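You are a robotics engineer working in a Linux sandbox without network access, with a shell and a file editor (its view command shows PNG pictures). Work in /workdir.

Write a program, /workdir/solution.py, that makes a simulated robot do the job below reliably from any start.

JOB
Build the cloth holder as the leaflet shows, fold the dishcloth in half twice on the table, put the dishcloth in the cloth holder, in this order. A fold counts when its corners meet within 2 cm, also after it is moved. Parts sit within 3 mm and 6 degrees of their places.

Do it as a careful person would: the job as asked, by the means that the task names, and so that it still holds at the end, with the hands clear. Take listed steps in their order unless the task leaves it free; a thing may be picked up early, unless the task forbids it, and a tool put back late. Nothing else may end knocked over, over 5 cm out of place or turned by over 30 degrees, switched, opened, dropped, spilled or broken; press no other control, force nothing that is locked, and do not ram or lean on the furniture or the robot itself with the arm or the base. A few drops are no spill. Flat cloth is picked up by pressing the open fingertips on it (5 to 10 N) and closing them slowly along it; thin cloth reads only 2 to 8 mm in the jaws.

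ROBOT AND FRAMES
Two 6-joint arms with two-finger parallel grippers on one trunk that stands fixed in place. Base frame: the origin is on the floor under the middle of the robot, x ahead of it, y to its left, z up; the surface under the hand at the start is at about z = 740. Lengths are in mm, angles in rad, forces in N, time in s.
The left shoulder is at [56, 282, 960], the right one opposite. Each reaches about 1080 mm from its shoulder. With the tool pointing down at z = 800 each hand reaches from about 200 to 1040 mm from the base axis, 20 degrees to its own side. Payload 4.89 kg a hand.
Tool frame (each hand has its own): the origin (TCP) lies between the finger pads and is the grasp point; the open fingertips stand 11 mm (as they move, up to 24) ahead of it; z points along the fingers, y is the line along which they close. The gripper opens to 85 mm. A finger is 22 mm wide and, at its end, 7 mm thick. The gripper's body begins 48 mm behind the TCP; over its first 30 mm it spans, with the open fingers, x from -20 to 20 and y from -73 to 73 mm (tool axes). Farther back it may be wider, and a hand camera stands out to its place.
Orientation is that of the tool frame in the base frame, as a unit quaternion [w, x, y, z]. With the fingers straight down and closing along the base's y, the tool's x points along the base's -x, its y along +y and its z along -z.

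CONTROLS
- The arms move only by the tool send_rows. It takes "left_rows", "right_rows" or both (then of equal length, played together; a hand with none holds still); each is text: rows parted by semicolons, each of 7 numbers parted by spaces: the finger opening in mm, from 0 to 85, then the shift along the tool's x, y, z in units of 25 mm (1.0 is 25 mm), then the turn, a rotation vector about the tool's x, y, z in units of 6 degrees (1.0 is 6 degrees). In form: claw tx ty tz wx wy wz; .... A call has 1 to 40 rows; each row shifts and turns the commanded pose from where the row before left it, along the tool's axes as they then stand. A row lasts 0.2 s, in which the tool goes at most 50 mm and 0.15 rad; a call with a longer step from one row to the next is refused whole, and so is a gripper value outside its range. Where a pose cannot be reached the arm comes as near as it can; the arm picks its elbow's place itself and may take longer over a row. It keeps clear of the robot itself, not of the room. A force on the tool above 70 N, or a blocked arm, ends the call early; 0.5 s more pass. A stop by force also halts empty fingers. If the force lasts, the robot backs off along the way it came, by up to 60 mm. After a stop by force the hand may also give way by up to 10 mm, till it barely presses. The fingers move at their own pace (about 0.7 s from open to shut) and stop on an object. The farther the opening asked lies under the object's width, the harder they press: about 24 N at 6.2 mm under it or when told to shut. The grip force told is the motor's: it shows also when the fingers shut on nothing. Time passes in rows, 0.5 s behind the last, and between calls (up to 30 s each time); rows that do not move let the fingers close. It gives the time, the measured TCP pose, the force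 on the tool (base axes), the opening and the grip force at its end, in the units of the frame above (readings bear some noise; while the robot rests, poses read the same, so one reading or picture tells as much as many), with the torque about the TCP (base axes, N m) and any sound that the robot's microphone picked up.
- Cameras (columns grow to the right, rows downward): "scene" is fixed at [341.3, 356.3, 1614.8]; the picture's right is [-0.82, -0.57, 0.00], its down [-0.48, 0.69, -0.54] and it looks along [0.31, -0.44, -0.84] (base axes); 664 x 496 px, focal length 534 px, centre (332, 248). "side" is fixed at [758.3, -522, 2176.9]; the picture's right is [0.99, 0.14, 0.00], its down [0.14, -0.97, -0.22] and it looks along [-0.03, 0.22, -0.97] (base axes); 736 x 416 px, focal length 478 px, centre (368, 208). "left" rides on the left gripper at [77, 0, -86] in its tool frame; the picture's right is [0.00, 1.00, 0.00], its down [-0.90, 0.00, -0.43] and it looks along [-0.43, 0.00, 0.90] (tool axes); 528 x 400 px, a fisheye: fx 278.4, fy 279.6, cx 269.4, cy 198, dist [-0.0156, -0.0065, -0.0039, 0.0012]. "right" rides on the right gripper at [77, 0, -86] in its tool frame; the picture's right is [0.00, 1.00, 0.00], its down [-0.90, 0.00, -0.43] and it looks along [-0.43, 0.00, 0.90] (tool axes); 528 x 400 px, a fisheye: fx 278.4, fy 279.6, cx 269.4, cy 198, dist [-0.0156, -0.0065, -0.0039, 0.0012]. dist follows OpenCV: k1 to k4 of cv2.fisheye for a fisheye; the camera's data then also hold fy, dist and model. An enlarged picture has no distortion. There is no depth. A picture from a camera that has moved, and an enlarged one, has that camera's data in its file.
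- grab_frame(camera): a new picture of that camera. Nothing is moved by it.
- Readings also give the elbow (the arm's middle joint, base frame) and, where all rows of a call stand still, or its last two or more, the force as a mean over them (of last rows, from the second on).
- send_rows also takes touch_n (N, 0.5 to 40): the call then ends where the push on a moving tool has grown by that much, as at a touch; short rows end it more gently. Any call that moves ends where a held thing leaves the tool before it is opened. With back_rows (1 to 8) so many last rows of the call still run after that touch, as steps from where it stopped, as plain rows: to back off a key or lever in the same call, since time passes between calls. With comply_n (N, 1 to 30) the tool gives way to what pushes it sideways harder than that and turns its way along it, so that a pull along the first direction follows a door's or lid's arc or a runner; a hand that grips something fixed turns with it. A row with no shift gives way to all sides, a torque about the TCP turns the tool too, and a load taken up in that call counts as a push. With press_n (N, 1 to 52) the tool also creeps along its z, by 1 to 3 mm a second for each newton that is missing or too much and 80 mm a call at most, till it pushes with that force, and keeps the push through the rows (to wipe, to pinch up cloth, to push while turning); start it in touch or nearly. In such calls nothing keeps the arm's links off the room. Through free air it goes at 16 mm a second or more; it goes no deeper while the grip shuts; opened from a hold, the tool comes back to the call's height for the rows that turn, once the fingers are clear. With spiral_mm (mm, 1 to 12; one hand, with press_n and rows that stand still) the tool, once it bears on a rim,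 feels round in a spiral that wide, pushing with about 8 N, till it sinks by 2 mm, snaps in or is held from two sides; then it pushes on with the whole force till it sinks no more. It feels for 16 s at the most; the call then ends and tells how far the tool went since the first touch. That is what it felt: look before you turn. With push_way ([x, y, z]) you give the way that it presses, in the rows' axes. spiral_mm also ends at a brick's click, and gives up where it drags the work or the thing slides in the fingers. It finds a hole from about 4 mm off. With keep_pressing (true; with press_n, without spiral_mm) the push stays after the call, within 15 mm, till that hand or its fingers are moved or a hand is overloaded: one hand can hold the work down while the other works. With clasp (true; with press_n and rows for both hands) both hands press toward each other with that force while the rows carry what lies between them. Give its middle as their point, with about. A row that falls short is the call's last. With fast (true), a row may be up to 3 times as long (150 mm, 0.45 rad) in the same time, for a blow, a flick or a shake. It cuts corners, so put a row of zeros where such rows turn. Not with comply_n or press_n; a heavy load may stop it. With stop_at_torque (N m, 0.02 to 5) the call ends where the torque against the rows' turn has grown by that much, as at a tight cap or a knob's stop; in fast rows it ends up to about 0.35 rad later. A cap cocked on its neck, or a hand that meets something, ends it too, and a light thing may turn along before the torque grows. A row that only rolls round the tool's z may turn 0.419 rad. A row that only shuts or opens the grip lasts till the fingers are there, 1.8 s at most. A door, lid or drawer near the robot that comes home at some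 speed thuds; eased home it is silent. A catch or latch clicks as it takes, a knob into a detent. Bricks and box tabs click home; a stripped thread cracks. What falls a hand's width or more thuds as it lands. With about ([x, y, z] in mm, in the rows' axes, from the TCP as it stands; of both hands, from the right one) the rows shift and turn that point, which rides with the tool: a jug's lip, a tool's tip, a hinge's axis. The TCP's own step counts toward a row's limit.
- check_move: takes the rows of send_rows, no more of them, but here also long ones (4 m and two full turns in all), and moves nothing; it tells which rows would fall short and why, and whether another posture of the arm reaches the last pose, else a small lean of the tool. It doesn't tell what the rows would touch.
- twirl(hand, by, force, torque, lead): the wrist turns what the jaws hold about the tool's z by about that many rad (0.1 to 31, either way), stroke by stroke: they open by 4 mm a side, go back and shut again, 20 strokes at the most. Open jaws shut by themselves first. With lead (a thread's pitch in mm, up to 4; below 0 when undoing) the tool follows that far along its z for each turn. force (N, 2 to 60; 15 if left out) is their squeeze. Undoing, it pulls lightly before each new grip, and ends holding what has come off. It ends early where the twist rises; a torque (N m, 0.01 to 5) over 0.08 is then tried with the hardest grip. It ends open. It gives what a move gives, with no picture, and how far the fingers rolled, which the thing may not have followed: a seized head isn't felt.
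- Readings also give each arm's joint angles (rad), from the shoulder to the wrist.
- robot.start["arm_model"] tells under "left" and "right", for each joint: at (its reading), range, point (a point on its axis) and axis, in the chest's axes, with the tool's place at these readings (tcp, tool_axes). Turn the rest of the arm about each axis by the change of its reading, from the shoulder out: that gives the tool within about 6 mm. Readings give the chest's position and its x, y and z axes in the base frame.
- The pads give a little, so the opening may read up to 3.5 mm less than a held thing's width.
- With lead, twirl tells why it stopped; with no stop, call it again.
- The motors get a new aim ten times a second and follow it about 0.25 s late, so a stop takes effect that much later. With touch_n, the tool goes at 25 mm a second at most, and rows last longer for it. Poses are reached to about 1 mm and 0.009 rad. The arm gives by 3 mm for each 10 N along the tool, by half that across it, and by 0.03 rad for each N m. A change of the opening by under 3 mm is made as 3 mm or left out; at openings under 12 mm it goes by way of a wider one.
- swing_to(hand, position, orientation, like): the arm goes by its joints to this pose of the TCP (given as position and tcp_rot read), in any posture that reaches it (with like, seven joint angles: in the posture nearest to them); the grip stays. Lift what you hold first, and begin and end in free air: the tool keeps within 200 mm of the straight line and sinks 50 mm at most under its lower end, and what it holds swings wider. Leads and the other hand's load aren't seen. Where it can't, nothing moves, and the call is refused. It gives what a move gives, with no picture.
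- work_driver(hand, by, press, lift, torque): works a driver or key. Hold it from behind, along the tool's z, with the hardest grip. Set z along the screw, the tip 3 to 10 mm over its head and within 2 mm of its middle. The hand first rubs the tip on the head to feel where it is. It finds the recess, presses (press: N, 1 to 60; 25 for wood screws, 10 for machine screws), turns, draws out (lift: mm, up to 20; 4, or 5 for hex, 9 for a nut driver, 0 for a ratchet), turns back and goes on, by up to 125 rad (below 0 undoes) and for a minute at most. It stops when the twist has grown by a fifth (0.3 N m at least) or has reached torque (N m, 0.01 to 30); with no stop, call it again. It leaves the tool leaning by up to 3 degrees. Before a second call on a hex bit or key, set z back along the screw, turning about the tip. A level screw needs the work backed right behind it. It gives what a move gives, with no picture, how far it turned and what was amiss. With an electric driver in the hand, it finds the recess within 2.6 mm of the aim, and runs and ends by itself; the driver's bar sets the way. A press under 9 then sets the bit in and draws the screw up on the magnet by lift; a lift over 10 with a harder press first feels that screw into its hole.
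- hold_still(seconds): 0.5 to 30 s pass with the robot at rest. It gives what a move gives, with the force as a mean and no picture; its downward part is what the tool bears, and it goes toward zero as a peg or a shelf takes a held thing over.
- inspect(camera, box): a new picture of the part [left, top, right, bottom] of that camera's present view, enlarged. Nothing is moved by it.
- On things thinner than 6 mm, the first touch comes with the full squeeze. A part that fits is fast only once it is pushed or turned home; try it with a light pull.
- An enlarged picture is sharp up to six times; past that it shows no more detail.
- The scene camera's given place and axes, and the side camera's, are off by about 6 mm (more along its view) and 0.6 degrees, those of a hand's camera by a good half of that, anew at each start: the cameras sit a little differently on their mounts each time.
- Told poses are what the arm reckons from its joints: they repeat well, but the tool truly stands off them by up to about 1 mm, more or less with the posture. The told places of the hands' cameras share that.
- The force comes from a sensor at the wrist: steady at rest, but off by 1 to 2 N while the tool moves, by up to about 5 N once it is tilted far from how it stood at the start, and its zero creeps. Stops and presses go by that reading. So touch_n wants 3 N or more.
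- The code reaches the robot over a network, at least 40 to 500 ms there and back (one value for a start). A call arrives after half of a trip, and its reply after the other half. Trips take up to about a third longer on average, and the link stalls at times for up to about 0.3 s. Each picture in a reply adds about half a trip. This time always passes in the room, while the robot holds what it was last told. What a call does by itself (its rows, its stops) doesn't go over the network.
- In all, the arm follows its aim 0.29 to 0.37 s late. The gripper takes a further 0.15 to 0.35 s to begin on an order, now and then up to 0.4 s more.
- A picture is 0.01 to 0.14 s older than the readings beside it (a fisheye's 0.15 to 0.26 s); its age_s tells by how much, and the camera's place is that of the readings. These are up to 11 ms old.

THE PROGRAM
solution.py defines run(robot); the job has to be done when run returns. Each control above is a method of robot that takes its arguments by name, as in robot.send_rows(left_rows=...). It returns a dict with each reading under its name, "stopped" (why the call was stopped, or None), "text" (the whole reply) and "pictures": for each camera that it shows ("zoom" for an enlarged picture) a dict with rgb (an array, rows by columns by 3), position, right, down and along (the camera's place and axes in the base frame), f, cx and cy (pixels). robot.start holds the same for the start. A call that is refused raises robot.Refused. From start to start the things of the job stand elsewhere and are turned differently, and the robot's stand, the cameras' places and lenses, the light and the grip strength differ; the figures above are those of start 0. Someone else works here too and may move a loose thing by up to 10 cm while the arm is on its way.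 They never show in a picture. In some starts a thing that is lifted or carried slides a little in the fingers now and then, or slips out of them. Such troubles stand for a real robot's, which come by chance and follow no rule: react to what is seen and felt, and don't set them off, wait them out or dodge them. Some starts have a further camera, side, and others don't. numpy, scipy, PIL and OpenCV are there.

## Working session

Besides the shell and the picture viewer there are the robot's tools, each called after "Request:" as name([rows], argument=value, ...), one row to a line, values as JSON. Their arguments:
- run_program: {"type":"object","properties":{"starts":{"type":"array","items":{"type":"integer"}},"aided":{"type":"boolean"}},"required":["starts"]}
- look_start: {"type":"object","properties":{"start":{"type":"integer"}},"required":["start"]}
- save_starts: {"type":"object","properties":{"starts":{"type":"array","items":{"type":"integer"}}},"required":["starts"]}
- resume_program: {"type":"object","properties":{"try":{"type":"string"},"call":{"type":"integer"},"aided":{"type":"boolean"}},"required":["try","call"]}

Start 0 reads:
time_s: 0.0
left_position: [662.0, 268.9, 1005.8]
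left_tcp_rot: [0.0, -0.001, 1.0, 0.0]
left_wrist_force: [0.0, 0.0, 0.0]
left_ft_torque: [0.0, 0.0, 0.0]
left_width: 85.2
left_finger_force: 0.1
left_joint angles: [0.03, 0.316, 0.0, 1.557, 1.873, 1.571, 0.03]
left_elbow: [192.0, 409.1, 1364.0]
right_position: [684.1, -327.4, 1017.8]
right_tcp_rot: [0.0, -0.001, 1.0, 0.0]
right_wrist_force: [0.0, 0.0, 0.0]
right_ft_torque: [0.0, 0.0, 0.0]
right_width: 85.2
right_finger_force: 0.0
right_joint angles: [-0.066, 0.332, 0.0, 1.503, 1.834, 1.571, -0.068]
right_elbow: [198.0, -422.2, 1362.1]
chest position: [0.1, 0.1, 960.1]
chest axes: [[1.0, 0.0004, 0.0], [-0.0004, 1.0, 0.0], [0.0, 0.0, 1.0]]
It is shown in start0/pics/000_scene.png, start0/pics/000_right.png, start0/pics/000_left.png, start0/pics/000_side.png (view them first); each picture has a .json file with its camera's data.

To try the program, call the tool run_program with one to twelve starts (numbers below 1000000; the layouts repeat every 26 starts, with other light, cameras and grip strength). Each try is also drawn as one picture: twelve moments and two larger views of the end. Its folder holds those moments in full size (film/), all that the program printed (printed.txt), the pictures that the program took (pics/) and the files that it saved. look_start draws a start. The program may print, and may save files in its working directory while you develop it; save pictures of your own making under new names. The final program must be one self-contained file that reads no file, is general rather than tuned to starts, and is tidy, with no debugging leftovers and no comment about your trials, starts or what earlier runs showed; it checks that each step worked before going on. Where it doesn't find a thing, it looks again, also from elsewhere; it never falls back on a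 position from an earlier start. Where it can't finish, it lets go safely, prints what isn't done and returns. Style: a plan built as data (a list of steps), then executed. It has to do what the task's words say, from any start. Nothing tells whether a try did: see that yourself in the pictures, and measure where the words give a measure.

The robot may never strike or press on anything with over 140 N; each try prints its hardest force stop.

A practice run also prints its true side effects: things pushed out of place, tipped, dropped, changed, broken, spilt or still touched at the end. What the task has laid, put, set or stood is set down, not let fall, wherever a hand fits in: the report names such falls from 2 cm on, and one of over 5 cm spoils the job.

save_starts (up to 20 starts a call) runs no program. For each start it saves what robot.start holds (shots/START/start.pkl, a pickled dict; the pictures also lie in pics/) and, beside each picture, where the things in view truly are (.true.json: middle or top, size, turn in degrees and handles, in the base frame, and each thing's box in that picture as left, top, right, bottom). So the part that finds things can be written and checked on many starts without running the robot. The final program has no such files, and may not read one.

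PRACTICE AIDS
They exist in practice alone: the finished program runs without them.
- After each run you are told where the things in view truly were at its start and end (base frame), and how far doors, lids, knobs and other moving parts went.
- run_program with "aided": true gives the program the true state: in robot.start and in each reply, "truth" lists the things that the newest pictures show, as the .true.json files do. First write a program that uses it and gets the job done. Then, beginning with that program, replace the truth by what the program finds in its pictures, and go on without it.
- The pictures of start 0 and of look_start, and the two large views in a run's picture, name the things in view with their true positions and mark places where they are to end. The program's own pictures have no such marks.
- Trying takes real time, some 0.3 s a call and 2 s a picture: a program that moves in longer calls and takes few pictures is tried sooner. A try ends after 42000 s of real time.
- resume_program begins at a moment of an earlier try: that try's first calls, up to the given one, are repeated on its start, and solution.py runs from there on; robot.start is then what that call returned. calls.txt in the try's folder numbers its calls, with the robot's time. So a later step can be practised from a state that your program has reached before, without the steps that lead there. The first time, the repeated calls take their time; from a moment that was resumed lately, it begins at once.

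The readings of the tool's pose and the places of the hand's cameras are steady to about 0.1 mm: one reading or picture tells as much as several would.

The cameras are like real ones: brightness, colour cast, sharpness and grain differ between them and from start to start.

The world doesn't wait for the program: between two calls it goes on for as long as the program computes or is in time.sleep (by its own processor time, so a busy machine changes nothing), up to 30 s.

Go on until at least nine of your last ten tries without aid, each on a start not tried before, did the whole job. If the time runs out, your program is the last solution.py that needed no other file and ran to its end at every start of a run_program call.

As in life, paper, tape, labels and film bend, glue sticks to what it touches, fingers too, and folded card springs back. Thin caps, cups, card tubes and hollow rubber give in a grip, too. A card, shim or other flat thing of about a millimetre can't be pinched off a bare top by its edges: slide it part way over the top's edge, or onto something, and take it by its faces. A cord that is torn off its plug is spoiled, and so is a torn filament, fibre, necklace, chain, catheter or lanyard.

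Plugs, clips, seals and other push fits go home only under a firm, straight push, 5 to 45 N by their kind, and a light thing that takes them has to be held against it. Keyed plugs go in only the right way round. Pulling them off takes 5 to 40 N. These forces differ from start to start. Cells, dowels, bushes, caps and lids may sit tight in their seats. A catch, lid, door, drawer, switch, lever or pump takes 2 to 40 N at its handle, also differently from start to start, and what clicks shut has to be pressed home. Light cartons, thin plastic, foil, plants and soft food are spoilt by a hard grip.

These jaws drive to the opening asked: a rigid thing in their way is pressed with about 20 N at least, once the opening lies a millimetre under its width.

```bash
cd /workdir; ls -laR . | head -50; cat start0/pics/*.json; nproc; free -g
```

```text
.:
total 16
drwxr-xr-x  4 agent agent 4096 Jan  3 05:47 .
drwxr-xr-x 22 root  root  4096 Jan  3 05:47 ..
drwxr-xr-x  2 agent agent 4096 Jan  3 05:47 pics
drwxr-xr-x  3 agent agent 4096 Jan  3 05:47 start0

./pics:
total 8
drwxr-xr-x 2 agent agent 4096 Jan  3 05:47 .
drwxr-xr-x 4 agent agent 4096 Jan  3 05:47 ..

./start0:
total 12
drwxr-xr-x 3 agent agent 4096 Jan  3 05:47 .
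drwxr-xr-x 4 agent agent 4096 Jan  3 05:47 ..
drwxr-xr-x 2 agent agent 4096 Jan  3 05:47 pics

./start0/pics:
total 1548
drwxr-xr-x 2 agent agent   4096 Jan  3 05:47 .
drwxr-xr-x 3 agent agent   4096 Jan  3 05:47 ..
-rw-r--r-- 1 agent agent    271 Jan  1  1970 000_left.json
-rw-r--r-- 1 agent agent 279979 Jan  1  1970 000_left.png
-rw-r--r-- 1 agent agent    270 Jan  1  1970 000_right.json
-rw-r--r-- 1 agent agent 281190 Jan  1  1970 000_right.png
-rw-r--r-- 1 agent agent    197 Jan  1  1970 000_scene.json
-rw-r--r-- 1 agent agent 511305 Jan  1  1970 000_scene.png
-rw-r--r-- 1 agent agent    196 Jan  1  1970 000_side.json
-rw-r--r-- 1 agent agent 479653 Jan  1  1970 000_side.png
{"position": [585.4, 267.8, 1091.6], "right": [-0.0012, 1.0, 0.0003], "down": [0.9022, 0.0009, 0.4314], "along": [0.4314, 0.0008, -0.9022], "f": 278.4, "cx": 269.4, "cy": 198.0, "fy": 279.6, "dist": [-0.0156, -0.0065, -0.0039, 0.0012], "model": "fisheye", "age_s": 0.242}{"position": [608.2, -327.7, 1103.6], "right": [-0.001, 1.0, -0.0005], "down": [0.9023, 0.0011, 0.431], "along": [0.431, 0.0001, -0.9023], "f": 278.4, "cx": 269.4, "cy": 198.0, "fy": 279.6, "dist": [-0.0156, -0.0065, -0.0039, 0.0012], "model": "fisheye", "age_s": 0.198}{"position": [341.3, 356.3, 1614.8], "right": [-0.8186, -0.5744, 0.0], "down": [-0.4827, 0.6879, -0.5421], "along": [0.3114, -0.4437, -0.8403], "f": 533.5, "cx": 332.0, "cy": 248.0, "age_s": 0.094}{"position": [758.3, -522.0, 2176.9], "right": [0.9901, 0.1401, 0.0], "down": [0.1366, -0.9653, -0.2227], "along": [-0.0312, 0.2205, -0.9749], "f": 477.5, "cx": 368.0, "cy": 208.0, "age_s": 0.111}2
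               total        used        free      shared  buff/cache   available
Mem:               3           0           3           0           0           3
Swap:              0           0           0
```

View /workdir/start0/pics/000_scene.png

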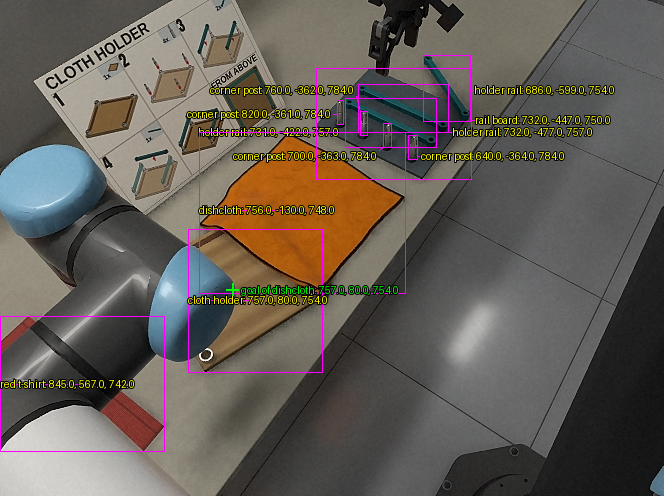

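View /workdir/start0/pics/000_side.png

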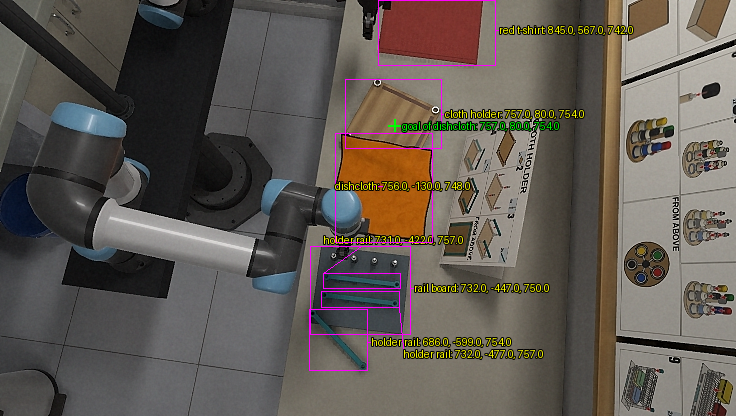

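View /workdir/start0/pics/000_left.png

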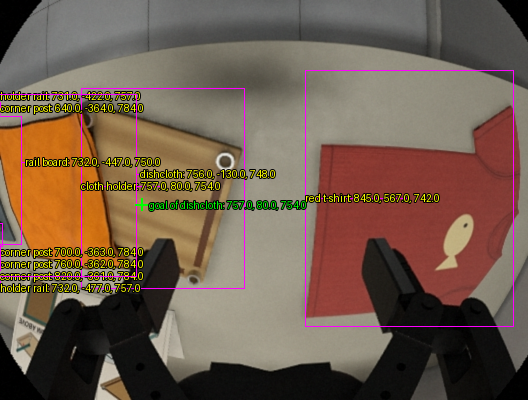

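View /workdir/start0/pics/000_right.png

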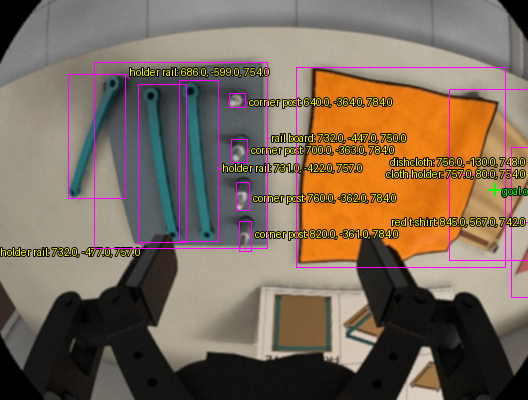

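Request:
save_starts(starts=[0,1,2,3,4,5,6,7,8,9,10,11,12])

```text
shots/0: start.pkl, pics/000_scene.true.json, pics/000_right.true.json, pics/000_left.true.json, pics/000_side.true.json
shots/1: start.pkl, pics/000_scene.true.json, pics/000_right.true.json, pics/000_left.true.json, pics/000_side.true.json
shots/2: start.pkl, pics/000_scene.true.json, pics/000_right.true.json, pics/000_left.true.json, pics/000_side.true.json
shots/3: start.pkl, pics/000_scene.true.json, pics/000_right.true.json, pics/000_left.true.json, pics/000_side.true.json
shots/4: start.pkl, pics/000_scene.true.json, pics/000_right.true.json, pics/000_left.true.json, pics/000_side.true.json
shots/5: start.pkl, pics/000_scene.true.json, pics/000_right.true.json, pics/000_left.true.json, pics/000_side.true.json
shots/6: start.pkl, pics/000_scene.true.json, pics/000_right.true.json, pics/000_left.true.json, pics/000_side.true.json
shots/7: start.pkl, pics/000_scene.true.json, pics/000_right.true.json, pics/000_left.true.json, pics/000_side.true.json
shots/8: start.pkl, pics/000_scene.true.json, pics/000_right.true.json, pics/000_left.true.json, pics/000_side.true.json
shots/9: start.pkl, pics/000_scene.true.json, pics/000_right.true.json, pics/000_left.true.json, pics/000_side.true.json
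shots/10: start.pkl, pics/000_scene.true.json, pics/000_right.true.json, pics/000_left.true.json, pics/000_side.true.json
shots/11: start.pkl, pics/000_scene.true.json, pics/000_right.true.json, pics/000_left.true.json, pics/000_side.true.json
shots/12: start.pkl, pics/000_scene.true.json, pics/000_right.true.json, pics/000_left.true.json, pics/000_side.true.json
```

```bash
cd /workdir; ls -R shots | head -40; cat shots/0/pics/*scene*.true.json; python3 -c "import cv2, scipy, numpy, sys; print(cv2.__version__, scipy.__version__, numpy.__version__, sys.version)"; pip list 2>/dev/null
```

```text
shots:
0
1
10
11
12
2
3
4
5
6
7
8
9

shots/0:
pics
start.pkl

shots/0/pics:
000_left.json
000_left.png
000_left.true.json
000_right.json
000_right.png
000_right.true.json
000_scene.json
000_scene.png
000_scene.true.json
000_side.json
000_side.png
000_side.true.json

shots/1:
pics
start.pkl

shots/1/pics:
000_left.json
000_left.png
{"time_s": 0.0, "things": [{"name": "cloth holder", "centre": [757.0, 80.0, 754.0], "size": [240.0, 240.0, 28.0], "yaw": -109.0, "tilt": 0, "foot_top_z": [740.0, 768.0], "box": [188, 229, 322, 372]}, {"name": "corner post", "centre": [640.0, -364.0, 784.0], "size": [14.0, 14.0, 68.0], "yaw": -89.0, "tilt": 0, "foot_top_z": [750.0, 818.0], "box": [408, 135, 417, 159]}, {"name": "corner post", "centre": [700.0, -363.0, 784.0], "size": [14.0, 14.0, 68.0], "yaw": -89.0, "tilt": 0, "foot_top_z": [750.0, 818.0], "box": [383, 123, 391, 147]}, {"name": "corner post", "centre": [760.0, -362.0, 784.0], "size": [14.0, 14.0, 68.0], "yaw": -89.0, "tilt": 0, "foot_top_z": [750.0, 818.0], "box": [360, 111, 367, 135]}, {"name": "corner post", "centre": [820.0, -361.0, 784.0], "size": [14.0, 14.0, 68.0], "yaw": -89.0, "tilt": 0, "foot_top_z": [750.0, 818.0], "box": [337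, 100, 343, 124]}, {"name": "holder rail", "centre": [686.0, -599.0, 754.0], "size": [21.0, 228.0, 14.0], "yaw": 52.0, "tilt": 5, "foot_top_z": [740.0, 768.0], "box": [423, 55, 470, 121]}, {"name": "holder rail", "centre": [732.0, -477.0, 757.0], "size": [21.0, 228.0, 14.0], "yaw": -89.0, "tilt": 0, "foot_top_z": [750.0, 764.0], "box": [358, 84, 448, 132]}, {"name": "holder rail", "centre": [731.0, -422.0, 757.0], "size": [21.0, 228.0, 14.0], "yaw": -89.0, "tilt": 0, "foot_top_z": [750.0, 764.0], "box": [345, 98, 436, 147]}, {"name": "dishcloth", "centre": [756.0, -130.0, 748.0], "corners": [[605.0, 18.0, 783.0], [600.0, -272.0, 745.0], [903.0, -279.0, 743.0], [896.0, 17.0, 743.0]], "top_z": 783.0, "own_corners": [[605.0, 18.0, 783.0], [600.0, -272.0, 745.0], [903.0, -279.0, 743.0], [896.0, 17.0, 743.0]], "lies_open": 0.99, "box": [199, 132, 405, 293]}, {"name": "table", "top": [945.0, -140.0, 740.0], "size": [2100.0, 780.0], "yaw": 90.0}, {"name": "cloth holder", "top": [757.0, 80.0, 754.0], "size": [188.0, 220.0], "yaw": -109.0}, {"name": "rail board", "centre": [732.0, -447.0, 750.0], "size": [230.0, 270.0, 20.0], "yaw": -89.0, "tilt": 0, "foot_top_z": [740.0, 760.0], "box": [316, 68, 471, 179]}, {"name": "red t-shirt", "centre": [845.0, 567.0, 742.0], "corners": [[592.0, 681.0, 743.0], [678.0, 335.0, 742.0], [1011.0, 335.0, 742.0], [1097.0, 681.0, 743.0]], "top_z": 748.0, "own_corners": [[678.0, 335.0, 742.0], [1011.0, 335.0, 742.0], [1097.0, 681.0, 743.0], [592.0, 681.0, 743.0]], "lies_open": 1.0, "neck": [845.0, 769.0, 742.0], "box": [0, 316, 164, 451]}]}4.12.0 1.16.1 2.3.5 3.13.15 (main, Aug  5 2026, 12:25:43) [GCC 15.3.0]
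```

Request:
save_starts(starts=[13,14,15,16,17,18,19,20,21,22,23,24,25])

```text
shots/13: start.pkl, pics/000_scene.true.json, pics/000_right.true.json, pics/000_left.true.json, pics/000_side.true.json
shots/14: start.pkl, pics/000_scene.true.json, pics/000_right.true.json, pics/000_left.true.json, pics/000_side.true.json
shots/15: start.pkl, pics/000_scene.true.json, pics/000_right.true.json, pics/000_left.true.json, pics/000_side.true.json
shots/16: start.pkl, pics/000_scene.true.json, pics/000_right.true.json, pics/000_left.true.json, pics/000_side.true.json
shots/17: start.pkl, pics/000_scene.true.json, pics/000_right.true.json, pics/000_left.true.json, pics/000_side.true.json
shots/18: start.pkl, pics/000_scene.true.json, pics/000_right.true.json, pics/000_left.true.json, pics/000_side.true.json
shots/19: start.pkl, pics/000_scene.true.json, pics/000_right.true.json, pics/000_left.true.json, pics/000_side.true.json
shots/20: start.pkl, pics/000_scene.true.json, pics/000_right.true.json, pics/000_left.true.json, pics/000_side.true.json
shots/21: start.pkl, pics/000_scene.true.json, pics/000_right.true.json, pics/000_left.true.json, pics/000_side.true.json
shots/22: start.pkl, pics/000_scene.true.json, pics/000_right.true.json, pics/000_left.true.json, pics/000_side.true.json
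shots/23: start.pkl, pics/000_scene.true.json, pics/000_right.true.json, pics/000_left.true.json, pics/000_side.true.json
shots/24: start.pkl, pics/000_scene.true.json, pics/000_right.true.json, pics/000_left.true.json, pics/000_side.true.json
shots/25: start.pkl, pics/000_scene.true.json, pics/000_right.true.json, pics/000_left.true.json, pics/000_side.true.json
```

```bash
cd /workdir; mkdir -p dev view; cat > dev/show.py <<'E'
import pickle,sys,numpy as np
d=pickle.load(open('shots/0/start.pkl','rb'))
for k,v in d.items():
    if k=='pictures':
        for c,p in v.items(): print(c,{a:(b.shape if a=='rgb' else b) for a,b in p.items()})
    else: print(k,v)
E
python3 dev/show.py
```

```text
stopped None
text time_s: 0.0
left_position: [662.0, 268.9, 1005.8]
left_tcp_rot: [0.0, -0.001, 1.0, 0.0]
left_wrist_force: [0.0, 0.0, 0.0]
left_ft_torque: [0.0, 0.0, 0.0]
left_width: 85.2
left_finger_force: 0.1
left_joint angles: [0.03, 0.316, 0.0, 1.557, 1.873, 1.571, 0.03]
left_elbow: [192.0, 409.1, 1364.0]
right_position: [684.1, -327.4, 1017.8]
right_tcp_rot: [0.0, -0.001, 1.0, 0.0]
right_wrist_force: [0.0, 0.0, 0.0]
right_ft_torque: [0.0, 0.0, 0.0]
right_width: 85.2
right_finger_force: 0.0
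right_joint angles: [-0.066, 0.332, 0.0, 1.503, 1.834, 1.571, -0.068]
right_elbow: [198.0, -422.2, 1362.1]
chest position: [0.1, 0.1, 960.1]
chest axes: [[1.0, 0.0004, 0.0], [-0.0004, 1.0, 0.0], [0.0, 0.0, 1.0]]
time_s 0.0
left_position [662.0, 268.9, 1005.8]
left_tcp_rot [0.0, -0.001, 1.0, 0.0]
left_wrist_force [0.0, 0.0, 0.0]
left_ft_torque [0.0, 0.0, 0.0]
left_width 85.2
left_finger_force 0.1
left_joint angles [0.03, 0.316, 0.0, 1.557, 1.873, 1.571, 0.03]
left_elbow [192.0, 409.1, 1364.0]
right_position [684.1, -327.4, 1017.8]
right_tcp_rot [0.0, -0.001, 1.0, 0.0]
right_wrist_force [0.0, 0.0, 0.0]
right_ft_torque [0.0, 0.0, 0.0]
right_width 85.2
right_finger_force 0.0
right_joint angles [-0.066, 0.332, 0.0, 1.503, 1.834, 1.571, -0.068]
right_elbow [198.0, -422.2, 1362.1]
chest position [0.1, 0.1, 960.1]
chest axes [[1.0, 0.0004, 0.0], [-0.0004, 1.0, 0.0], [0.0, 0.0, 1.0]]
scene {'position': array([ 341.3,  356.3, 1614.8]), 'right': array([-0.8186, -0.5744,  0.    ]), 'down': array([-0.4827,  0.6879, -0.5421]), 'along': array([ 0.3114, -0.4437, -0.8403]), 'f': 533.5, 'cx': 332.0, 'cy': 248.0, 'age_s': 0.094, 'rgb': (496, 664, 3)}
right {'position': array([ 608.2, -327.7, 1103.6]), 'right': array([-1.e-03,  1.e+00, -5.e-04]), 'down': array([0.9023, 0.0011, 0.431 ]), 'along': array([ 4.310e-01,  1.000e-04, -9.023e-01]), 'f': 278.4, 'cx': 269.4, 'cy': 198.0, 'fy': 279.6, 'dist': array([-0.0156, -0.0065, -0.0039,  0.0012]), 'model': 'fisheye', 'age_s': 0.198, 'rgb': (400, 528, 3)}
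left {'position': array([ 585.4,  267.8, 1091.6]), 'right': array([-1.2e-03,  1.0e+00,  3.0e-04]), 'down': array([9.022e-01, 9.000e-04, 4.314e-01]), 'along': array([ 4.314e-01,  8.000e-04, -9.022e-01]), 'f': 278.4, 'cx': 269.4, 'cy': 198.0, 'fy': 279.6, 'dist': array([-0.0156, -0.0065, -0.0039,  0.0012]), 'model': 'fisheye', 'age_s': 0.242, 'rgb': (400, 528, 3)}
side {'position': array([ 758.3, -522. , 2176.9]), 'right': array([0.9901, 0.1401, 0.    ]), 'down': array([ 0.1366, -0.9653, -0.2227]), 'along': array([-0.0312,  0.2205, -0.9749]), 'f': 477.5, 'cx': 368.0, 'cy': 208.0, 'age_s': 0.111, 'rgb': (416, 736, 3)}
arm_model {'left': {'at': [0.0288, 0.31573, 0.0, 1.55648, 1.87239, 1.5708, 0.02932], 'range': [[-2.96706, 2.96706], [-1.65806, 1.95477], [0.0, 0.0], [0.03491, 2.86234], [-1.15192, 4.76475], [-2.96706, 2.96706], [-3.05433, 3.05433]], 'point': [[60.0, 420.0, 0.0], [56.0, 282.1, 0.0], [56.0, 282.1, 0.0], [191.7, 409.2, 404.0], [565.9, 398.4, 287.6], [562.2, 271.5, 287.6], [662.2, 268.6, 187.7]], 'axis': [[0.0, 0.0, -1.0], [0.0288, 0.9996, 0.0], [0.0, 0.0, 0.0], [0.0288, 0.9996, 0.0], [-0.0288, -0.9996, 0.0], [0.9996, -0.0288, 0.0002], [-0.0002, 0.0, 1.0]], 'slides': [False, False, False, False, False, False, False], 'tcp': [662.2, 268.6, 45.6], 'tool_axes': [[-1.0, -0.0005, -0.0002], [-0.0005, 1.0, 0.0], [0.0002, 0.0, -1.0]]}, 'right': {'at': [-0.06702, 0.33091, 0.0, 1.50343, 1.83417, 1.57167, -0.06772], 'range': [[-2.96706, 2.96706], [-1.65806, 1.95477], [0.0, 0.0], [0.03491, 2.86234], [-1.15192, 4.76475], [-2.96706, 2.96706], [-3.05433, 3.05433]], 'point': [[60.0, -420.0, 0.0], [69.2, -282.3, 0.0], [69.2, -282.3, 0.0], [198.2, -422.3, 401.9], [575.9, -447.6, 299.9], [584.4, -320.9, 299.9], [684.1, -327.7, 199.9]], 'axis': [[0.0, 0.0, 1.0], [0.067, 0.9978, 0.0],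 [0.0, 0.0, 0.0], [0.067, 0.9978, 0.0], [-0.067, -0.9978, 0.0], [-0.9978, 0.067, 0.0], [-0.0001, -0.0008, -1.0]], 'slides': [False, False, False, False, False, False, False], 'tcp': [684.1, -327.8, 57.8], 'tool_axes': [[-1.0, -0.0007, 0.0001], [-0.0007, 1.0, -0.0008], [-0.0001, -0.0008, -1.0]]}}
```

```bash
cd /workdir; cat > dev/sheet.py <<'E'
import pickle,sys,numpy as np,cv2,json,glob
for g in range(0,26,6):
    ims=[]
    for s in range(g,g+6):
        if s<26:
            d=pickle.load(open(f'shots/{s}/start.pkl','rb'))
            im=d['pictures']['scene']['rgb'][:,:,::-1].copy()
            print(s,{c:p['rgb'].shape for c,p in d['pictures'].items()},d['pictures']['scene']['position'],d['left_position'],d['right_position'],d['chest position'],d['pictures']['left'].get('model'),d['pictures']['left']['f'])
            im=cv2.resize(im,(664,496))
            cv2.putText(im,str(s),(5,30),0,1,(0,255,255),2)
        else: im=np.zeros((496,664,3),np.uint8)
        ims.append(im)
    cv2.imwrite(f'view/scene{g}.png',np.vstack([np.hstack(ims[:3]),np.hstack(ims[3:])]))
E
python3 dev/sheet.py
cat > dev/truths.py <<'E'
import json,glob,sys
def truth(s):
    out=[]
    for f in glob.glob(f'/workdir/shots/{s}/pics/*.true.json'):
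        for t in json.load(open(f))['things']:
            t.pop('box',None)
            if t not in out: out.append(t)
    return out
if __name__=='__main__':
  for s in range(26):
    print('==',s)
    for t in sorted(truth(s),key=lambda t:t['name']):
        if t['name']=='dishcloth': print('  cloth',[[int(a) for a in c] for c in t['own_corners']],t['lies_open'])
        elif t['name'] in('corner post',): print('  p',[int(a) for a in t['centre']],[int(a) for a in t['size']],t['tilt'],end='')
        else: print('  ',t['name'],[int(a) for a in t.get('centre',t.get('top'))],[int(a) for a in t.get('size',[])],t.get('yaw'),t.get('tilt'),end=';')
    print()
E
python3 dev/truths.py
```

```text
0 {'scene': (496, 664, 3), 'right': (400, 528, 3), 'left': (400, 528, 3), 'side': (416, 736, 3)} [ 341.3  356.3 1614.8] [662.0, 268.9, 1005.8] [684.1, -327.4, 1017.8] [0.1, 0.1, 960.1] fisheye 278.4
1 {'scene': (496, 664, 3), 'right': (400, 528, 3), 'left': (400, 528, 3), 'side': (416, 736, 3)} [ 228.   513.9 1520.1] [666.2, 417.2, 1012.6] [663.1, -246.9, 1037.9] [-0.1, 0.1, 959.8] fisheye 278.4
2 {'scene': (496, 664, 3), 'right': (400, 528, 3), 'left': (400, 528, 3), 'side': (416, 736, 3)} [ 465.7 -972.  1449.8] [523.4, 200.3, 1071.5] [685.9, -288.6, 1013.1] [-0.1, -0.0, 960.1] fisheye 278.4
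3 {'scene': (496, 664, 3), 'right': (400, 528, 3), 'left': (400, 528, 3), 'side': (416, 736, 3)} [  63.8 -997.6 1618.7] [521.7, 357.7, 1073.0] [549.6, -110.2, 1042.3] [0.2, -0.0, 960.0] fisheye 278.4
4 {'scene': (496, 664, 3), 'right': (400, 528, 3), 'left': (400, 528, 3), 'side': (416, 736, 3)} [  973.6 -1199.4  2133.5] [715.0, 364.4, 982.6] [649.1, -243.6, 1023.5] [-0.1, 0.0, 960.1] fisheye 278.4
5 {'scene': (496, 664, 3), 'right': (400, 528, 3), 'left': (400, 528, 3), 'side': (416, 736, 3)} [ 559.9 -925.  1427. ] [531.6, 179.1, 1083.5] [536.4, -283.6, 1012.1] [-0.2, -0.2, 960.1] fisheye 278.4
6 {'scene': (496, 664, 3), 'right': (400, 528, 3), 'left': (400, 528, 3), 'side': (416, 736, 3)} [ 830.8 -735.8 1535.6] [585.8, 197.5, 1087.8] [535.4, -288.4, 1059.6] [-0.2, -0.0, 959.8] fisheye 278.4
7 {'scene': (496, 664, 3), 'right': (400, 528, 3), 'left': (400, 528, 3), 'side': (416, 736, 3)} [ 385.4  759.4 2063.8] [503.8, 334.0, 1075.3] [543.0, -138.4, 1084.1] [-0.0, -0.1, 959.9] fisheye 278.4
8 {'scene': (496, 664, 3), 'right': (400, 528, 3), 'left': (400, 528, 3), 'side': (416, 736, 3)} [ 353.3 -877.  1480.6] [667.3, 304.1, 1079.7] [600.6, -244.2, 1043.3] [0.1, 0.1, 959.8] fisheye 278.4
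9 {'scene': (496, 664, 3), 'right': (400, 528, 3), 'left': (400, 528, 3), 'side': (416, 736, 3)} [ 689.   657.8 1406.1] [601.2, 214.8, 1079.6] [510.7, -230.8, 1073.5] [0.1, 0.2, 959.9] fisheye 278.4
10 {'scene': (496, 664, 3), 'right': (400, 528, 3), 'left': (400, 528, 3), 'side': (416, 736, 3)} [ 616.7 -897.3 1432. ] [668.1, 207.6, 985.1] [572.1, -276.8, 1051.8] [-0.1, 0.1, 960.1] fisheye 278.4
11 {'scene': (496, 664, 3), 'right': (400, 528, 3), 'left': (400, 528, 3), 'side': (416, 736, 3)} [ 320.9  395.3 1691. ] [667.5, 416.7, 1007.0] [541.0, -146.2, 1086.9] [-0.2, 0.1, 959.9] fisheye 278.4
12 {'scene': (496, 664, 3), 'right': (400, 528, 3), 'left': (400, 528, 3), 'side': (416, 736, 3)} [  78.7  122.4 1592.8] [590.2, 206.0, 986.4] [576.3, -359.8, 1085.3] [-0.1, 0.1, 960.0] fisheye 278.4
13 {'scene': (496, 664, 3), 'right': (400, 528, 3), 'left': (400, 528, 3), 'side': (416, 736, 3)} [ 770.9  658.2 1484.9] [565.6, 276.8, 1082.2] [658.6, -284.4, 1058.2] [0.0, 0.1, 959.9] fisheye 278.4
14 {'scene': (496, 664, 3), 'right': (400, 528, 3), 'left': (400, 528, 3), 'side': (416, 736, 3)} [  577.6 -1011.4  1457.7] [553.0, 91.9, 1056.7] [681.8, -373.6, 1041.4] [-0.0, -0.1, 959.9] fisheye 278.4
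15 {'scene': (496, 664, 3), 'right': (400, 528, 3), 'left': (400, 528, 3), 'side': (416, 736, 3)} [1081.2  364.5 1655.2] [660.2, 254.4, 981.2] [666.4, -268.8, 1072.5] [0.0, -0.2, 960.1] fisheye 278.4
16 {'scene': (496, 664, 3), 'right': (400, 528, 3), 'left': (400, 528, 3), 'side': (416, 736, 3)} [ 107.   159.1 1675.7] [534.4, 169.2, 1031.1] [555.6, -308.6, 1033.7] [-0.1, -0.2, 960.0] fisheye 278.4
17 {'scene': (496, 664, 3), 'right': (400, 528, 3), 'left': (400, 528, 3), 'side': (416, 736, 3)} [ 526.7 -775.5 1724.1] [574.9, 292.8, 1072.9] [530.1, -180.2, 1084.5] [0.1, -0.2, 959.9] fisheye 278.4
18 {'scene': (496, 664, 3), 'right': (400, 528, 3), 'left': (400, 528, 3), 'side': (416, 736, 3)} [ 890.7 -776.7 1749.3] [565.5, 191.8, 1063.0] [676.8, -335.3, 1077.5] [0.0, -0.0, 960.0] fisheye 278.4
19 {'scene': (496, 664, 3), 'right': (400, 528, 3), 'left': (400, 528, 3), 'side': (416, 736, 3)} [ 200.8 -967.5 2301.5] [665.6, 212.0, 1019.0] [545.9, -294.1, 1079.3] [0.1, -0.1, 960.1] fisheye 278.4
20 {'scene': (496, 664, 3), 'right': (400, 528, 3), 'left': (400, 528, 3), 'side': (416, 736, 3)} [ 854.7 -565.4 1543. ] [654.5, 420.9, 978.6] [618.6, -112.5, 1040.5] [-0.0, 0.0, 959.7] fisheye 278.4
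21 {'scene': (496, 664, 3), 'right': (400, 528, 3), 'left': (400, 528, 3), 'side': (416, 736, 3)} [ -10.3  850.8 1608.5] [508.5, 236.5, 1084.1] [680.8, -238.7, 1005.9] [0.0, -0.0, 960.1] fisheye 278.4
22 {'scene': (496, 664, 3), 'right': (400, 528, 3), 'left': (400, 528, 3), 'side': (416, 736, 3)} [ 645.7 -853.  1553.4] [672.9, 294.8, 1004.1] [569.1, -184.4, 997.3] [0.0, -0.0, 960.1] fisheye 278.4
23 {'scene': (496, 664, 3), 'right': (400, 528, 3), 'left': (400, 528, 3), 'side': (416, 736, 3)} [ 784.  -700.7 1629.7] [630.6, 225.1, 1006.4] [618.1, -264.9, 1039.0] [0.0, -0.1, 960.1] fisheye 278.4
24 {'scene': (496, 664, 3), 'right': (400, 528, 3), 'left': (400, 528, 3), 'side': (416, 736, 3)} [ 359.3  249.8 1659.3] [690.1, 226.9, 982.8] [671.4, -394.5, 1038.5] [0.0, -0.2, 959.9] fisheye 278.4
25 {'scene': (496, 664, 3), 'right': (400, 528, 3), 'left': (400, 528, 3), 'side': (416, 736, 3)} [  735.5 -1002.8  1423.2] [630.2, 185.3, 1007.2] [562.6, -277.9, 1084.9] [0.1, 0.0, 959.9] fisheye 278.4
== 0
   cloth holder [757, 80, 754] [240, 240, 28] -109.0 0;   cloth holder [757, 80, 754] [188, 220] -109.0 None;  p [640, -364, 784] [14, 14, 68] 0  p [700, -363, 784] [14, 14, 68] 0  p [760, -362, 784] [14, 14, 68] 0  p [820, -361, 784] [14, 14, 68] 0  cloth [[605, 18, 783], [600, -272, 745], [903, -279, 743], [896, 17, 743]] 0.99
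   holder rail [686, -599, 754] [21, 228, 14] 52.0 5;   holder rail [732, -477, 757] [21, 228, 14] -89.0 0;   holder rail [731, -422, 757] [21, 228, 14] -89.0 0;   rail board [732, -447, 750] [230, 270, 20] -89.0 0;   red t-shirt [845, 567, 742] [] None None;   table [945, -140, 740] [2100, 780] 90.0 None;
== 1
   cloth holder [753, 257, 754] [240, 240, 28] -85.0 0;   cloth holder [753, 257, 754] [188, 220] -85.0 None;   cloth holder leaflet [1005, -75, 873] [420, 193, 265] -90.0 0;  p [588, -252, 784] [14, 14, 68] 0  p [648, -254, 784] [14, 14, 68] 0  p [708, -256, 784] [14, 14, 68] 0  p [768, -258, 784] [14, 14, 68] 0  cloth [[551, 128, 743], [548, -174, 745], [852, -183, 743], [854, 119, 743]] 1.0
   holder rail [673, -425, 757] [21, 228, 14] -92.0 0;   holder rail [674, -370, 757] [21, 228, 14] -92.0 0;   holder rail [676, -315, 757] [21, 228, 14] -92.0 0;   rail board [675, -340, 750] [230, 270, 20] -92.0 0;   red t-shirt [795, 667, 742] [] None None;   table [895, -40, 740] [2100, 780] 90.0 None;
== 2
   cloth holder [641, 167, 754] [240, 240, 28] -88.0 0;   cloth holder [641, 167, 754] [188, 220] -88.0 None;   cloth holder leaflet [924, -44, 873] [420, 193, 265] -79.0 0;  p [505, -355, 784] [14, 14, 68] 0  p [565, -355, 784] [14, 14, 68] 0  p [625, -355, 784] [14, 14, 68] 0  p [685, -355, 784] [14, 14, 68] 0  cloth [[451, 28, 743], [448, -274, 745], [752, -283, 743], [754, 19, 743]] 1.0
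   holder rail [576, -589, 747] [21, 228, 14] 81.0 0;   holder rail [595, -470, 757] [21, 228, 14] -90.0 0;   holder rail [595, -415, 757] [21, 228, 14] -90.0 0;   rail board [595, -440, 750] [230, 270, 20] -90.0 0;   table [795, -140, 740] [2100, 780] 90.0 None;
== 3
   cloth holder [562, 319, 754] [240, 240, 28] -105.0 0;   cloth holder [562, 319, 754] [188, 220] -105.0 None;   cloth holder leaflet [923, 28, 873] [420, 193, 265] -87.0 0;  p [482, -218, 784] [14, 14, 68] 0  p [542, -216, 784] [14, 14, 68] 0  p [602, -213, 784] [14, 14, 68] 0  p [661, -211, 784] [14, 14, 68] 0  cloth [[451, 177, 743], [448, -125, 745], [752, -133, 743], [754, 169, 743]] 1.0
   holder rail [578, -384, 757] [21, 228, 14] -88.0 0;   holder rail [576, -329, 757] [21, 228, 14] -88.0 0;   holder rail [570, -259, 757] [21, 228, 14] 86.0 0;   rail board [575, -299, 750] [230, 270, 20] -88.0 0;   table [795, 10, 740] [2100, 780] 90.0 None;
== 4
   cloth holder [653, 244, 754] [240, 240, 28] -92.0 0;   cloth holder [653, 244, 754] [188, 220] -92.0 None;   cloth holder leaflet [948, 35, 873] [420, 193, 265] -88.0 0;  p [505, -255, 784] [14, 14, 68] 0  p [565, -255, 784] [14, 14, 68] 0  p [625, -255, 784] [14, 14, 68] 0  p [685, -255, 784] [14, 14, 68] 0  cloth [[451, 127, 743], [448, -175, 745], [752, -183, 743], [754, 119, 745]] 1.0
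   holder rail [598, -509, 747] [21, 228, 14] 73.0 0;   holder rail [595, -370, 757] [21, 228, 14] -90.0 0;   holder rail [538, -298, 757] [21, 228, 14] 91.0 0;   rail board [595, -340, 750] [230, 270, 20] -90.0 0;   red t-shirt [695, 666, 742] [] None None;   table [795, -40, 740] [2100, 780] 90.0 None;
== 5
   cloth holder [629, 216, 754] [240, 240, 28] -74.0 0;   cloth holder [629, 216, 754] [188, 220] -74.0 None;  p [555, -305, 784] [14, 14, 68] 0  p [615, -305, 784] [14, 14, 68] 0  p [675, -305, 784] [14, 14, 68] 0  p [735, -305, 784] [14, 14, 68] 0  cloth [[497, 74, 743], [499, -225, 745], [802, -232, 743], [800, 70, 743]] 1.0
   holder rail [588, -518, 755] [21, 228, 14] 59.0 8;   holder rail [645, -420, 757] [21, 228, 14] -90.0 0;   holder rail [645, -365, 757] [21, 228, 14] -90.0 0;   rail board [645, -390, 750] [230, 270, 20] -90.0 0;   table [845, -90, 740] [2100, 780] 90.0 None;
== 6
   cloth holder [657, 115, 754] [240, 240, 28] -79.0 0;   cloth holder [657, 115, 754] [188, 220] -79.0 None;  p [530, -304, 784] [14, 14, 68] 0  p [590, -304, 784] [14, 14, 68] 0  p [650, -305, 784] [14, 14, 68] 0  p [710, -306, 784] [14, 14, 68] 0  cloth [[505, 72, 743], [497, -220, 745], [801, -231, 743], [803, 63, 770]] 1.0
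   holder rail [559, -481, 757] [21, 228, 14] 84.0 0;   holder rail [618, -420, 757] [21, 228, 14] -91.0 0;   holder rail [619, -365, 757] [21, 228, 14] -91.0 0;   rail board [619, -390, 750] [230, 270, 20] -91.0 0;   table [845, -90, 740] [2100, 780] 90.0 None;
== 7
   cloth holder [769, 314, 755] [240, 240, 28] -68.0 1;   cloth holder [769, 314, 755] [188, 220] -68.0 None;  p [663, -203, 784] [14, 14, 68] 0  p [723, -206, 784] [14, 14, 68] 0  p [783, -209, 784] [14, 14, 68] 0  p [843, -211, 784] [14, 14, 68] 0  cloth [[601, 178, 743], [598, -124, 745], [902, -133, 743], [902, 170, 743]] 1.0
   holder rail [720, -462, 753] [21, 228, 14] -152.0 4;   holder rail [747, -322, 757] [21, 228, 14] -93.0 0;   holder rail [731, -247, 757] [21, 228, 14] -98.0 0;   rail board [749, -292, 750] [230, 270, 20] -93.0 0;   table [945, 10, 740] [2100, 780] 90.0 None;
== 8
   cloth holder [639, 201, 754] [240, 240, 28] -94.0 0;   cloth holder [639, 201, 754] [188, 220] -94.0 None;  p [544, -308, 784] [14, 14, 68] 0  p [604, -309, 784] [14, 14, 68] 0  p [664, -310, 784] [14, 14, 68] 0  p [724, -310, 784] [14, 14, 68] 0  cloth [[501, 77, 743], [498, -225, 745], [802, -233, 743], [804, 69, 743]] 1.0
   holder rail [559, -545, 754] [21, 228, 14] 41.0 5;   holder rail [632, -424, 757] [21, 228, 14] -91.0 0;   holder rail [633, -369, 757] [21, 228, 14] -91.0 0;   rail board [632, -394, 750] [230, 270, 20] -91.0 0;   table [845, -90, 740] [2100, 780] 90.0 None;
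== 9
   cloth holder [759, 161, 754] [240, 240, 28] -79.0 0;   cloth holder [759, 161, 754] [188, 220] -79.0 None;  p [655, -355, 784] [14, 14, 68] 0  p [715, -355, 784] [14, 14, 68] 0  p [775, -355, 784] [14, 14, 68] 0  p [835, -355, 784] [14, 14, 68] 0  cloth [[601, 27, 743], [598, -275, 745], [902, -283, 743], [904, 19, 743]] 1.0
   holder rail [742, -558, 757] [21, 228, 14] -113.0 11;   holder rail [745, -470, 757] [21, 228, 14] -90.0 0;   holder rail [668, -405, 757] [21, 228, 14] 89.0 0;   table [945, -140, 740] [2100, 780] 90.0 None;
== 10
   cloth holder [764, 144, 754] [240, 240, 28] -65.0 0;   cloth holder [764, 144, 754] [188, 220] -65.0 None;  p [655, -305, 784] [14, 14, 68] 0  p [715, -305, 784] [14, 14, 68] 0  p [775, -305, 784] [14, 14, 68] 0  p [835, -305, 784] [14, 14, 68] 0  cloth [[611, 78, 743], [598, -221, 745], [901, -231, 743], [902, 69, 753]] 1.0
   holder rail [739, -534, 753] [21, 228, 14] -113.0 7;   holder rail [745, -420, 757] [21, 228, 14] -90.0 0;   holder rail [745, -365, 757] [21, 228, 14] -90.0 0;   rail board [745, -390, 750] [230, 270, 20] -90.0 0;   table [945, -90, 740] [2100, 780] 90.0 None;
== 11
   cloth holder [700, 239, 754] [240, 240, 28] -93.0 0;   cloth holder [700, 239, 754] [188, 220] -93.0 None;  p [538, -259, 784] [14, 14, 68] 0  p [598, -258, 784] [14, 14, 68] 0  p [658, -257, 784] [14, 14, 68] 0  p [718, -256, 784] [14, 14, 68] 0  cloth [[501, 127, 743], [498, -174, 745], [802, -183, 743], [803, 115, 758]] 1.0
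   holder rail [595, -498, 747] [21, 228, 14] 74.0 0;   holder rail [629, -373, 757] [21, 228, 14] -89.0 0;   holder rail [629, -318, 757] [21, 228, 14] -89.0 0;   rail board [629, -343, 750] [230, 270, 20] -89.0 0;   red t-shirt [745, 666, 742] [] None None;   table [845, -40, 740] [2100, 780] 90.0 None;
== 12
   cloth holder [681, 97, 754] [240, 240, 28] -103.0 0;   cloth holder [681, 97, 754] [188, 220] -103.0 None;  p [605, -355, 784] [14, 14, 68] 0  p [665, -355, 784] [14, 14, 68] 0  p [725, -355, 784] [14, 14, 68] 0  p [785, -355, 784] [14, 14, 68] 0  cloth [[556, 19, 781], [549, -273, 745], [852, -280, 743], [839, 22, 743]] 1.0
   holder rail [667, -594, 752] [21, 228, 14] 110.0 7;   holder rail [695, -470, 757] [21, 228, 14] -90.0 0;   holder rail [695, -415, 757] [21, 228, 14] -90.0 0;   rail board [695, -440, 750] [230, 270, 20] -90.0 0;   table [895, -140, 740] [2100, 780] 90.0 None;
== 13
   cloth holder [835, 134, 754] [240, 240, 28] -100.0 0;   cloth holder [835, 134, 754] [188, 220] -100.0 None;  p [705, -305, 784] [14, 14, 68] 0  p [765, -305, 784] [14, 14, 68] 0  p [825, -305, 784] [14, 14, 68] 0  p [885, -305, 784] [14, 14, 68] 0  cloth [[669, 80, 743], [649, -222, 745], [953, -230, 743], [953, 61, 756]] 1.0
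   holder rail [783, -560, 747] [21, 228, 14] 80.0 0;   holder rail [728, -423, 757] [21, 228, 14] -100.0 0;   holder rail [795, -365, 757] [21, 228, 14] -90.0 0;   rail board [795, -390, 750] [230, 270, 20] -90.0 0;   table [995, -90, 740] [2100, 780] 90.0 None;
== 14
   cloth holder [607, 98, 754] [240, 240, 28] -84.0 0;   cloth holder [607, 98, 754] [188, 220] -84.0 None;   cloth holder leaflet [977, -221, 873] [420, 193, 265] -69.0 0;  p [555, -405, 784] [14, 14, 68] 0  p [615, -405, 784] [14, 14, 68] 0  p [675, -405, 784] [14, 14, 68] 0  p [735, -405, 784] [14, 14, 68] 0  cloth [[502, -25, 757], [497, -321, 745], [800, -332, 743], [804, -30, 743]] 1.0
   holder rail [635, -652, 752] [21, 228, 14] -114.0 6;   holder rail [645, -520, 757] [21, 228, 14] -90.0 0;   holder rail [645, -465, 757] [21, 228, 14] -90.0 0;   rail board [645, -490, 750] [230, 270, 20] -90.0 0;   table [845, -190, 740] [2100, 780] 90.0 None;
== 15
   cloth holder [780, 251, 754] [240, 240, 28] -94.0 0;   cloth holder [780, 251, 754] [188, 220] -94.0 None;  p [655, -305, 784] [14, 14, 68] 0  p [715, -305, 784] [14, 14, 68] 0  p [775, -305, 784] [14, 14, 68] 0  p [835, -305, 784] [14, 14, 68] 0  cloth [[601, 77, 743], [598, -225, 745], [902, -233, 743], [904, 69, 743]] 1.0
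   holder rail [688, -530, 747] [21, 228, 14] -99.0 0;   holder rail [745, -420, 757] [21, 228, 14] -90.0 0;   holder rail [779, -357, 757] [21, 228, 14] -97.0 0;   rail board [745, -390, 750] [230, 270, 20] -90.0 0;   table [945, -90, 740] [2100, 780] 90.0 None;
== 16
   cloth holder [649, 183, 754] [240, 240, 28] -103.0 0;   cloth holder [649, 183, 754] [188, 220] -103.0 None;  p [555, -355, 784] [14, 14, 68] 0  p [615, -355, 784] [14, 14, 68] 0  p [675, -355, 784] [14, 14, 68] 0  p [735, -355, 784] [14, 14, 68] 0  cloth [[501, 27, 743], [498, -275, 745], [802, -283, 743], [804, 19, 743]] 1.0
   holder rail [604, -611, 754] [21, 228, 14] -11.0 3;   holder rail [591, -457, 757] [21, 228, 14] 89.0 0;   holder rail [645, -415, 757] [21, 228, 14] -90.0 0;   rail board [645, -440, 750] [230, 270, 20] -90.0 0;   table [845, -140, 740] [2100, 780] 90.0 None;
== 17
   cloth holder [869, 203, 754] [240, 240, 28] -94.0 0;   cloth holder [869, 203, 754] [188, 220] -94.0 None;  p [712, -346, 784] [14, 14, 68] 0  p [772, -352, 784] [14, 14, 68] 0  p [832, -357, 784] [14, 14, 68] 0  p [891, -362, 784] [14, 14, 68] 0  cloth [[651, 27, 743], [648, -275, 745], [952, -283, 743], [954, 19, 743]] 1.0
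   holder rail [737, -608, 753] [21, 228, 14] -140.0 4;   holder rail [792, -469, 757] [21, 228, 14] -95.0 0;   holder rail [796, -414, 757] [21, 228, 14] -95.0 0;   table [995, -140, 740] [2100, 780] 90.0 None;
== 18
   cloth holder [639, 103, 755] [240, 240, 28] -107.0 1;   cloth holder [639, 103, 755] [188, 220] -107.0 None;  p [555, -405, 784] [14, 14, 68] 0  p [615, -405, 784] [14, 14, 68] 0  p [675, -405, 784] [14, 14, 68] 0  p [735, -405, 784] [14, 14, 68] 0  cloth [[506, -21, 743], [499, -323, 745], [801, -331, 743], [804, -30, 743]] 1.0
   holder rail [634, -672, 747] [21, 228, 14] -57.0 0;   holder rail [645, -520, 757] [21, 228, 14] -90.0 0;   holder rail [645, -465, 757] [21, 228, 14] -90.0 0;   rail board [645, -490, 750] [230, 270, 20] -90.0 0;   table [845, -190, 740] [2100, 780] 90.0 None;
== 19
   cloth holder [827, 192, 754] [240, 240, 28] -56.0 0;   cloth holder [827, 192, 754] [188, 220] -56.0 None;  p [687, -307, 784] [14, 14, 68] 0  p [747, -313, 784] [14, 14, 68] 0  p [807, -318, 784] [14, 14, 68] 0  p [867, -323, 784] [14, 14, 68] 0  cloth [[657, 80, 743], [655, -219, 759], [952, -231, 743], [947, 72, 743]] 1.0
   holder rail [729, -557, 753] [21, 228, 14] -123.0 5;   holder rail [767, -430, 757] [21, 228, 14] -95.0 0;   holder rail [647, -262, 756] [21, 228, 14] 2.0 5;   rail board [770, -400, 750] [230, 270, 20] -95.0 0;   table [995, -90, 740] [2100, 780] 90.0 None;
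== 20
   cloth holder [634, 328, 754] [240, 240, 28] -85.0 0;   cloth holder [634, 328, 754] [188, 220] -85.0 None;   cloth holder leaflet [894, 41, 873] [420, 193, 265] -94.0 0;  p [496, -204, 784] [14, 14, 68] 0  p [556, -207, 784] [14, 14, 68] 0  p [616, -210, 784] [14, 14, 68] 0  p [676, -212, 784] [14, 14, 68] 0  cloth [[451, 177, 743], [448, -125, 745], [752, -133, 743], [754, 169, 743]] 1.0
   holder rail [563, -402, 757] [21, 228, 14] -89.0 0;   holder rail [581, -323, 757] [21, 228, 14] -93.0 0;   holder rail [499, -269, 757] [21, 228, 14] 94.0 0;   rail board [582, -293, 750] [230, 270, 20] -93.0 0;   red t-shirt [695, 716, 742] [] None None;   table [795, 10, 740] [2100, 780] 90.0 None;
== 21
   cloth holder [696, 200, 754] [240, 240, 28] -66.0 0;   cloth holder [696, 200, 754] [188, 220] -66.0 None;  p [605, -205, 784] [14, 14, 68] 0  p [665, -205, 784] [14, 14, 68] 0  p [725, -205, 784] [14, 14, 68] 0  p [785, -205, 784] [14, 14, 68] 0  cloth [[553, 174, 748], [548, -118, 745], [850, -131, 743], [852, 162, 779]] 1.0
   holder rail [695, -375, 757] [21, 228, 14] -90.0 0;   holder rail [695, -320, 757] [21, 228, 14] -90.0 0;   holder rail [543, -283, 747] [21, 228, 14] -1.0 0;   rail board [695, -290, 750] [230, 270, 20] -90.0 0;   table [895, 10, 740] [2100, 780] 90.0 None;
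== 22
   cloth holder [775, 301, 754] [240, 240, 28] -87.0 0;   cloth holder [775, 301, 754] [188, 220] -87.0 None;  p [705, -255, 784] [14, 14, 68] 0  p [765, -255, 784] [14, 14, 68] 0  p [825, -255, 784] [14, 14, 68] 0  p [885, -255, 784] [14, 14, 68] 0  cloth [[651, 127, 743], [648, -175, 745], [952, -183, 743], [954, 119, 743]] 1.0
   holder rail [743, -509, 754] [21, 228, 14] 173.0 3;   holder rail [795, -370, 757] [21, 228, 14] -90.0 0;   holder rail [795, -315, 757] [21, 228, 14] -90.0 0;   rail board [795, -340, 750] [230, 270, 20] -90.0 0;   table [995, -40, 740] [2100, 780] 90.0 None;
== 23
   cloth holder [680, 167, 754] [240, 240, 28] -72.0 0;   cloth holder [680, 167, 754] [188, 220] -72.0 None;   cloth holder leaflet [1020, 103, 873] [420, 193, 265] -72.0 0;  p [555, -255, 784] [14, 14, 68] 0  p [615, -255, 784] [14, 14, 68] 0  p [675, -255, 784] [14, 14, 68] 0  p [735, -255, 784] [14, 14, 68] 0  cloth [[508, 126, 743], [498, -170, 745], [800, -181, 743], [799, 114, 775]] 1.0
   holder rail [584, -484, 747] [21, 228, 14] -89.0 0;   holder rail [645, -370, 757] [21, 228, 14] -90.0 0;   holder rail [645, -315, 757] [21, 228, 14] -90.0 0;   rail board [645, -340, 750] [230, 270, 20] -90.0 0;   table [845, -40, 740] [2100, 780] 90.0 None;
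== 24
   cloth holder [776, 119, 754] [240, 240, 28] -91.0 0;   cloth holder [776, 119, 754] [188, 220] -91.0 None;  p [590, -413, 784] [14, 14, 68] 0  p [650, -410, 784] [14, 14, 68] 0  p [710, -407, 784] [14, 14, 68] 0  p [770, -404, 784] [14, 14, 68] 0  cloth [[551, -23, 743], [548, -325, 745], [852, -333, 743], [854, -31, 743]] 1.0
   holder rail [602, -600, 757] [21, 228, 14] -68.0 0;   holder rail [686, -523, 757] [21, 228, 14] -87.0 0;   holder rail [683, -468, 757] [21, 228, 14] -87.0 0;   rail board [684, -493, 750] [230, 270, 20] -87.0 0;   red t-shirt [795, 516, 742] [] None None;   table [895, -190, 740] [2100, 780] 90.0 None;
== 25
   cloth holder [747, 172, 754] [240, 240, 28] -84.0 0;   cloth holder [747, 172, 754] [188, 220] -84.0 None;  p [655, -355, 784] [14, 14, 68] 0  p [715, -355, 784] [14, 14, 68] 0  p [775, -355, 784] [14, 14, 68] 0  p [835, -355, 784] [14, 14, 68] 0  cloth [[601, 27, 743], [598, -275, 745], [902, -283, 743], [904, 19, 743]] 1.0
   holder rail [745, -606, 752] [21, 228, 14] 116.0 5;   holder rail [745, -470, 757] [21, 228, 14] -90.0 0;   holder rail [745, -415, 757] [21, 228, 14] -90.0 0;   rail board [745, -440, 750] [230, 270, 20] -90.0 0;   table [945, -140, 740] [2100, 780] 90.0 None;
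```

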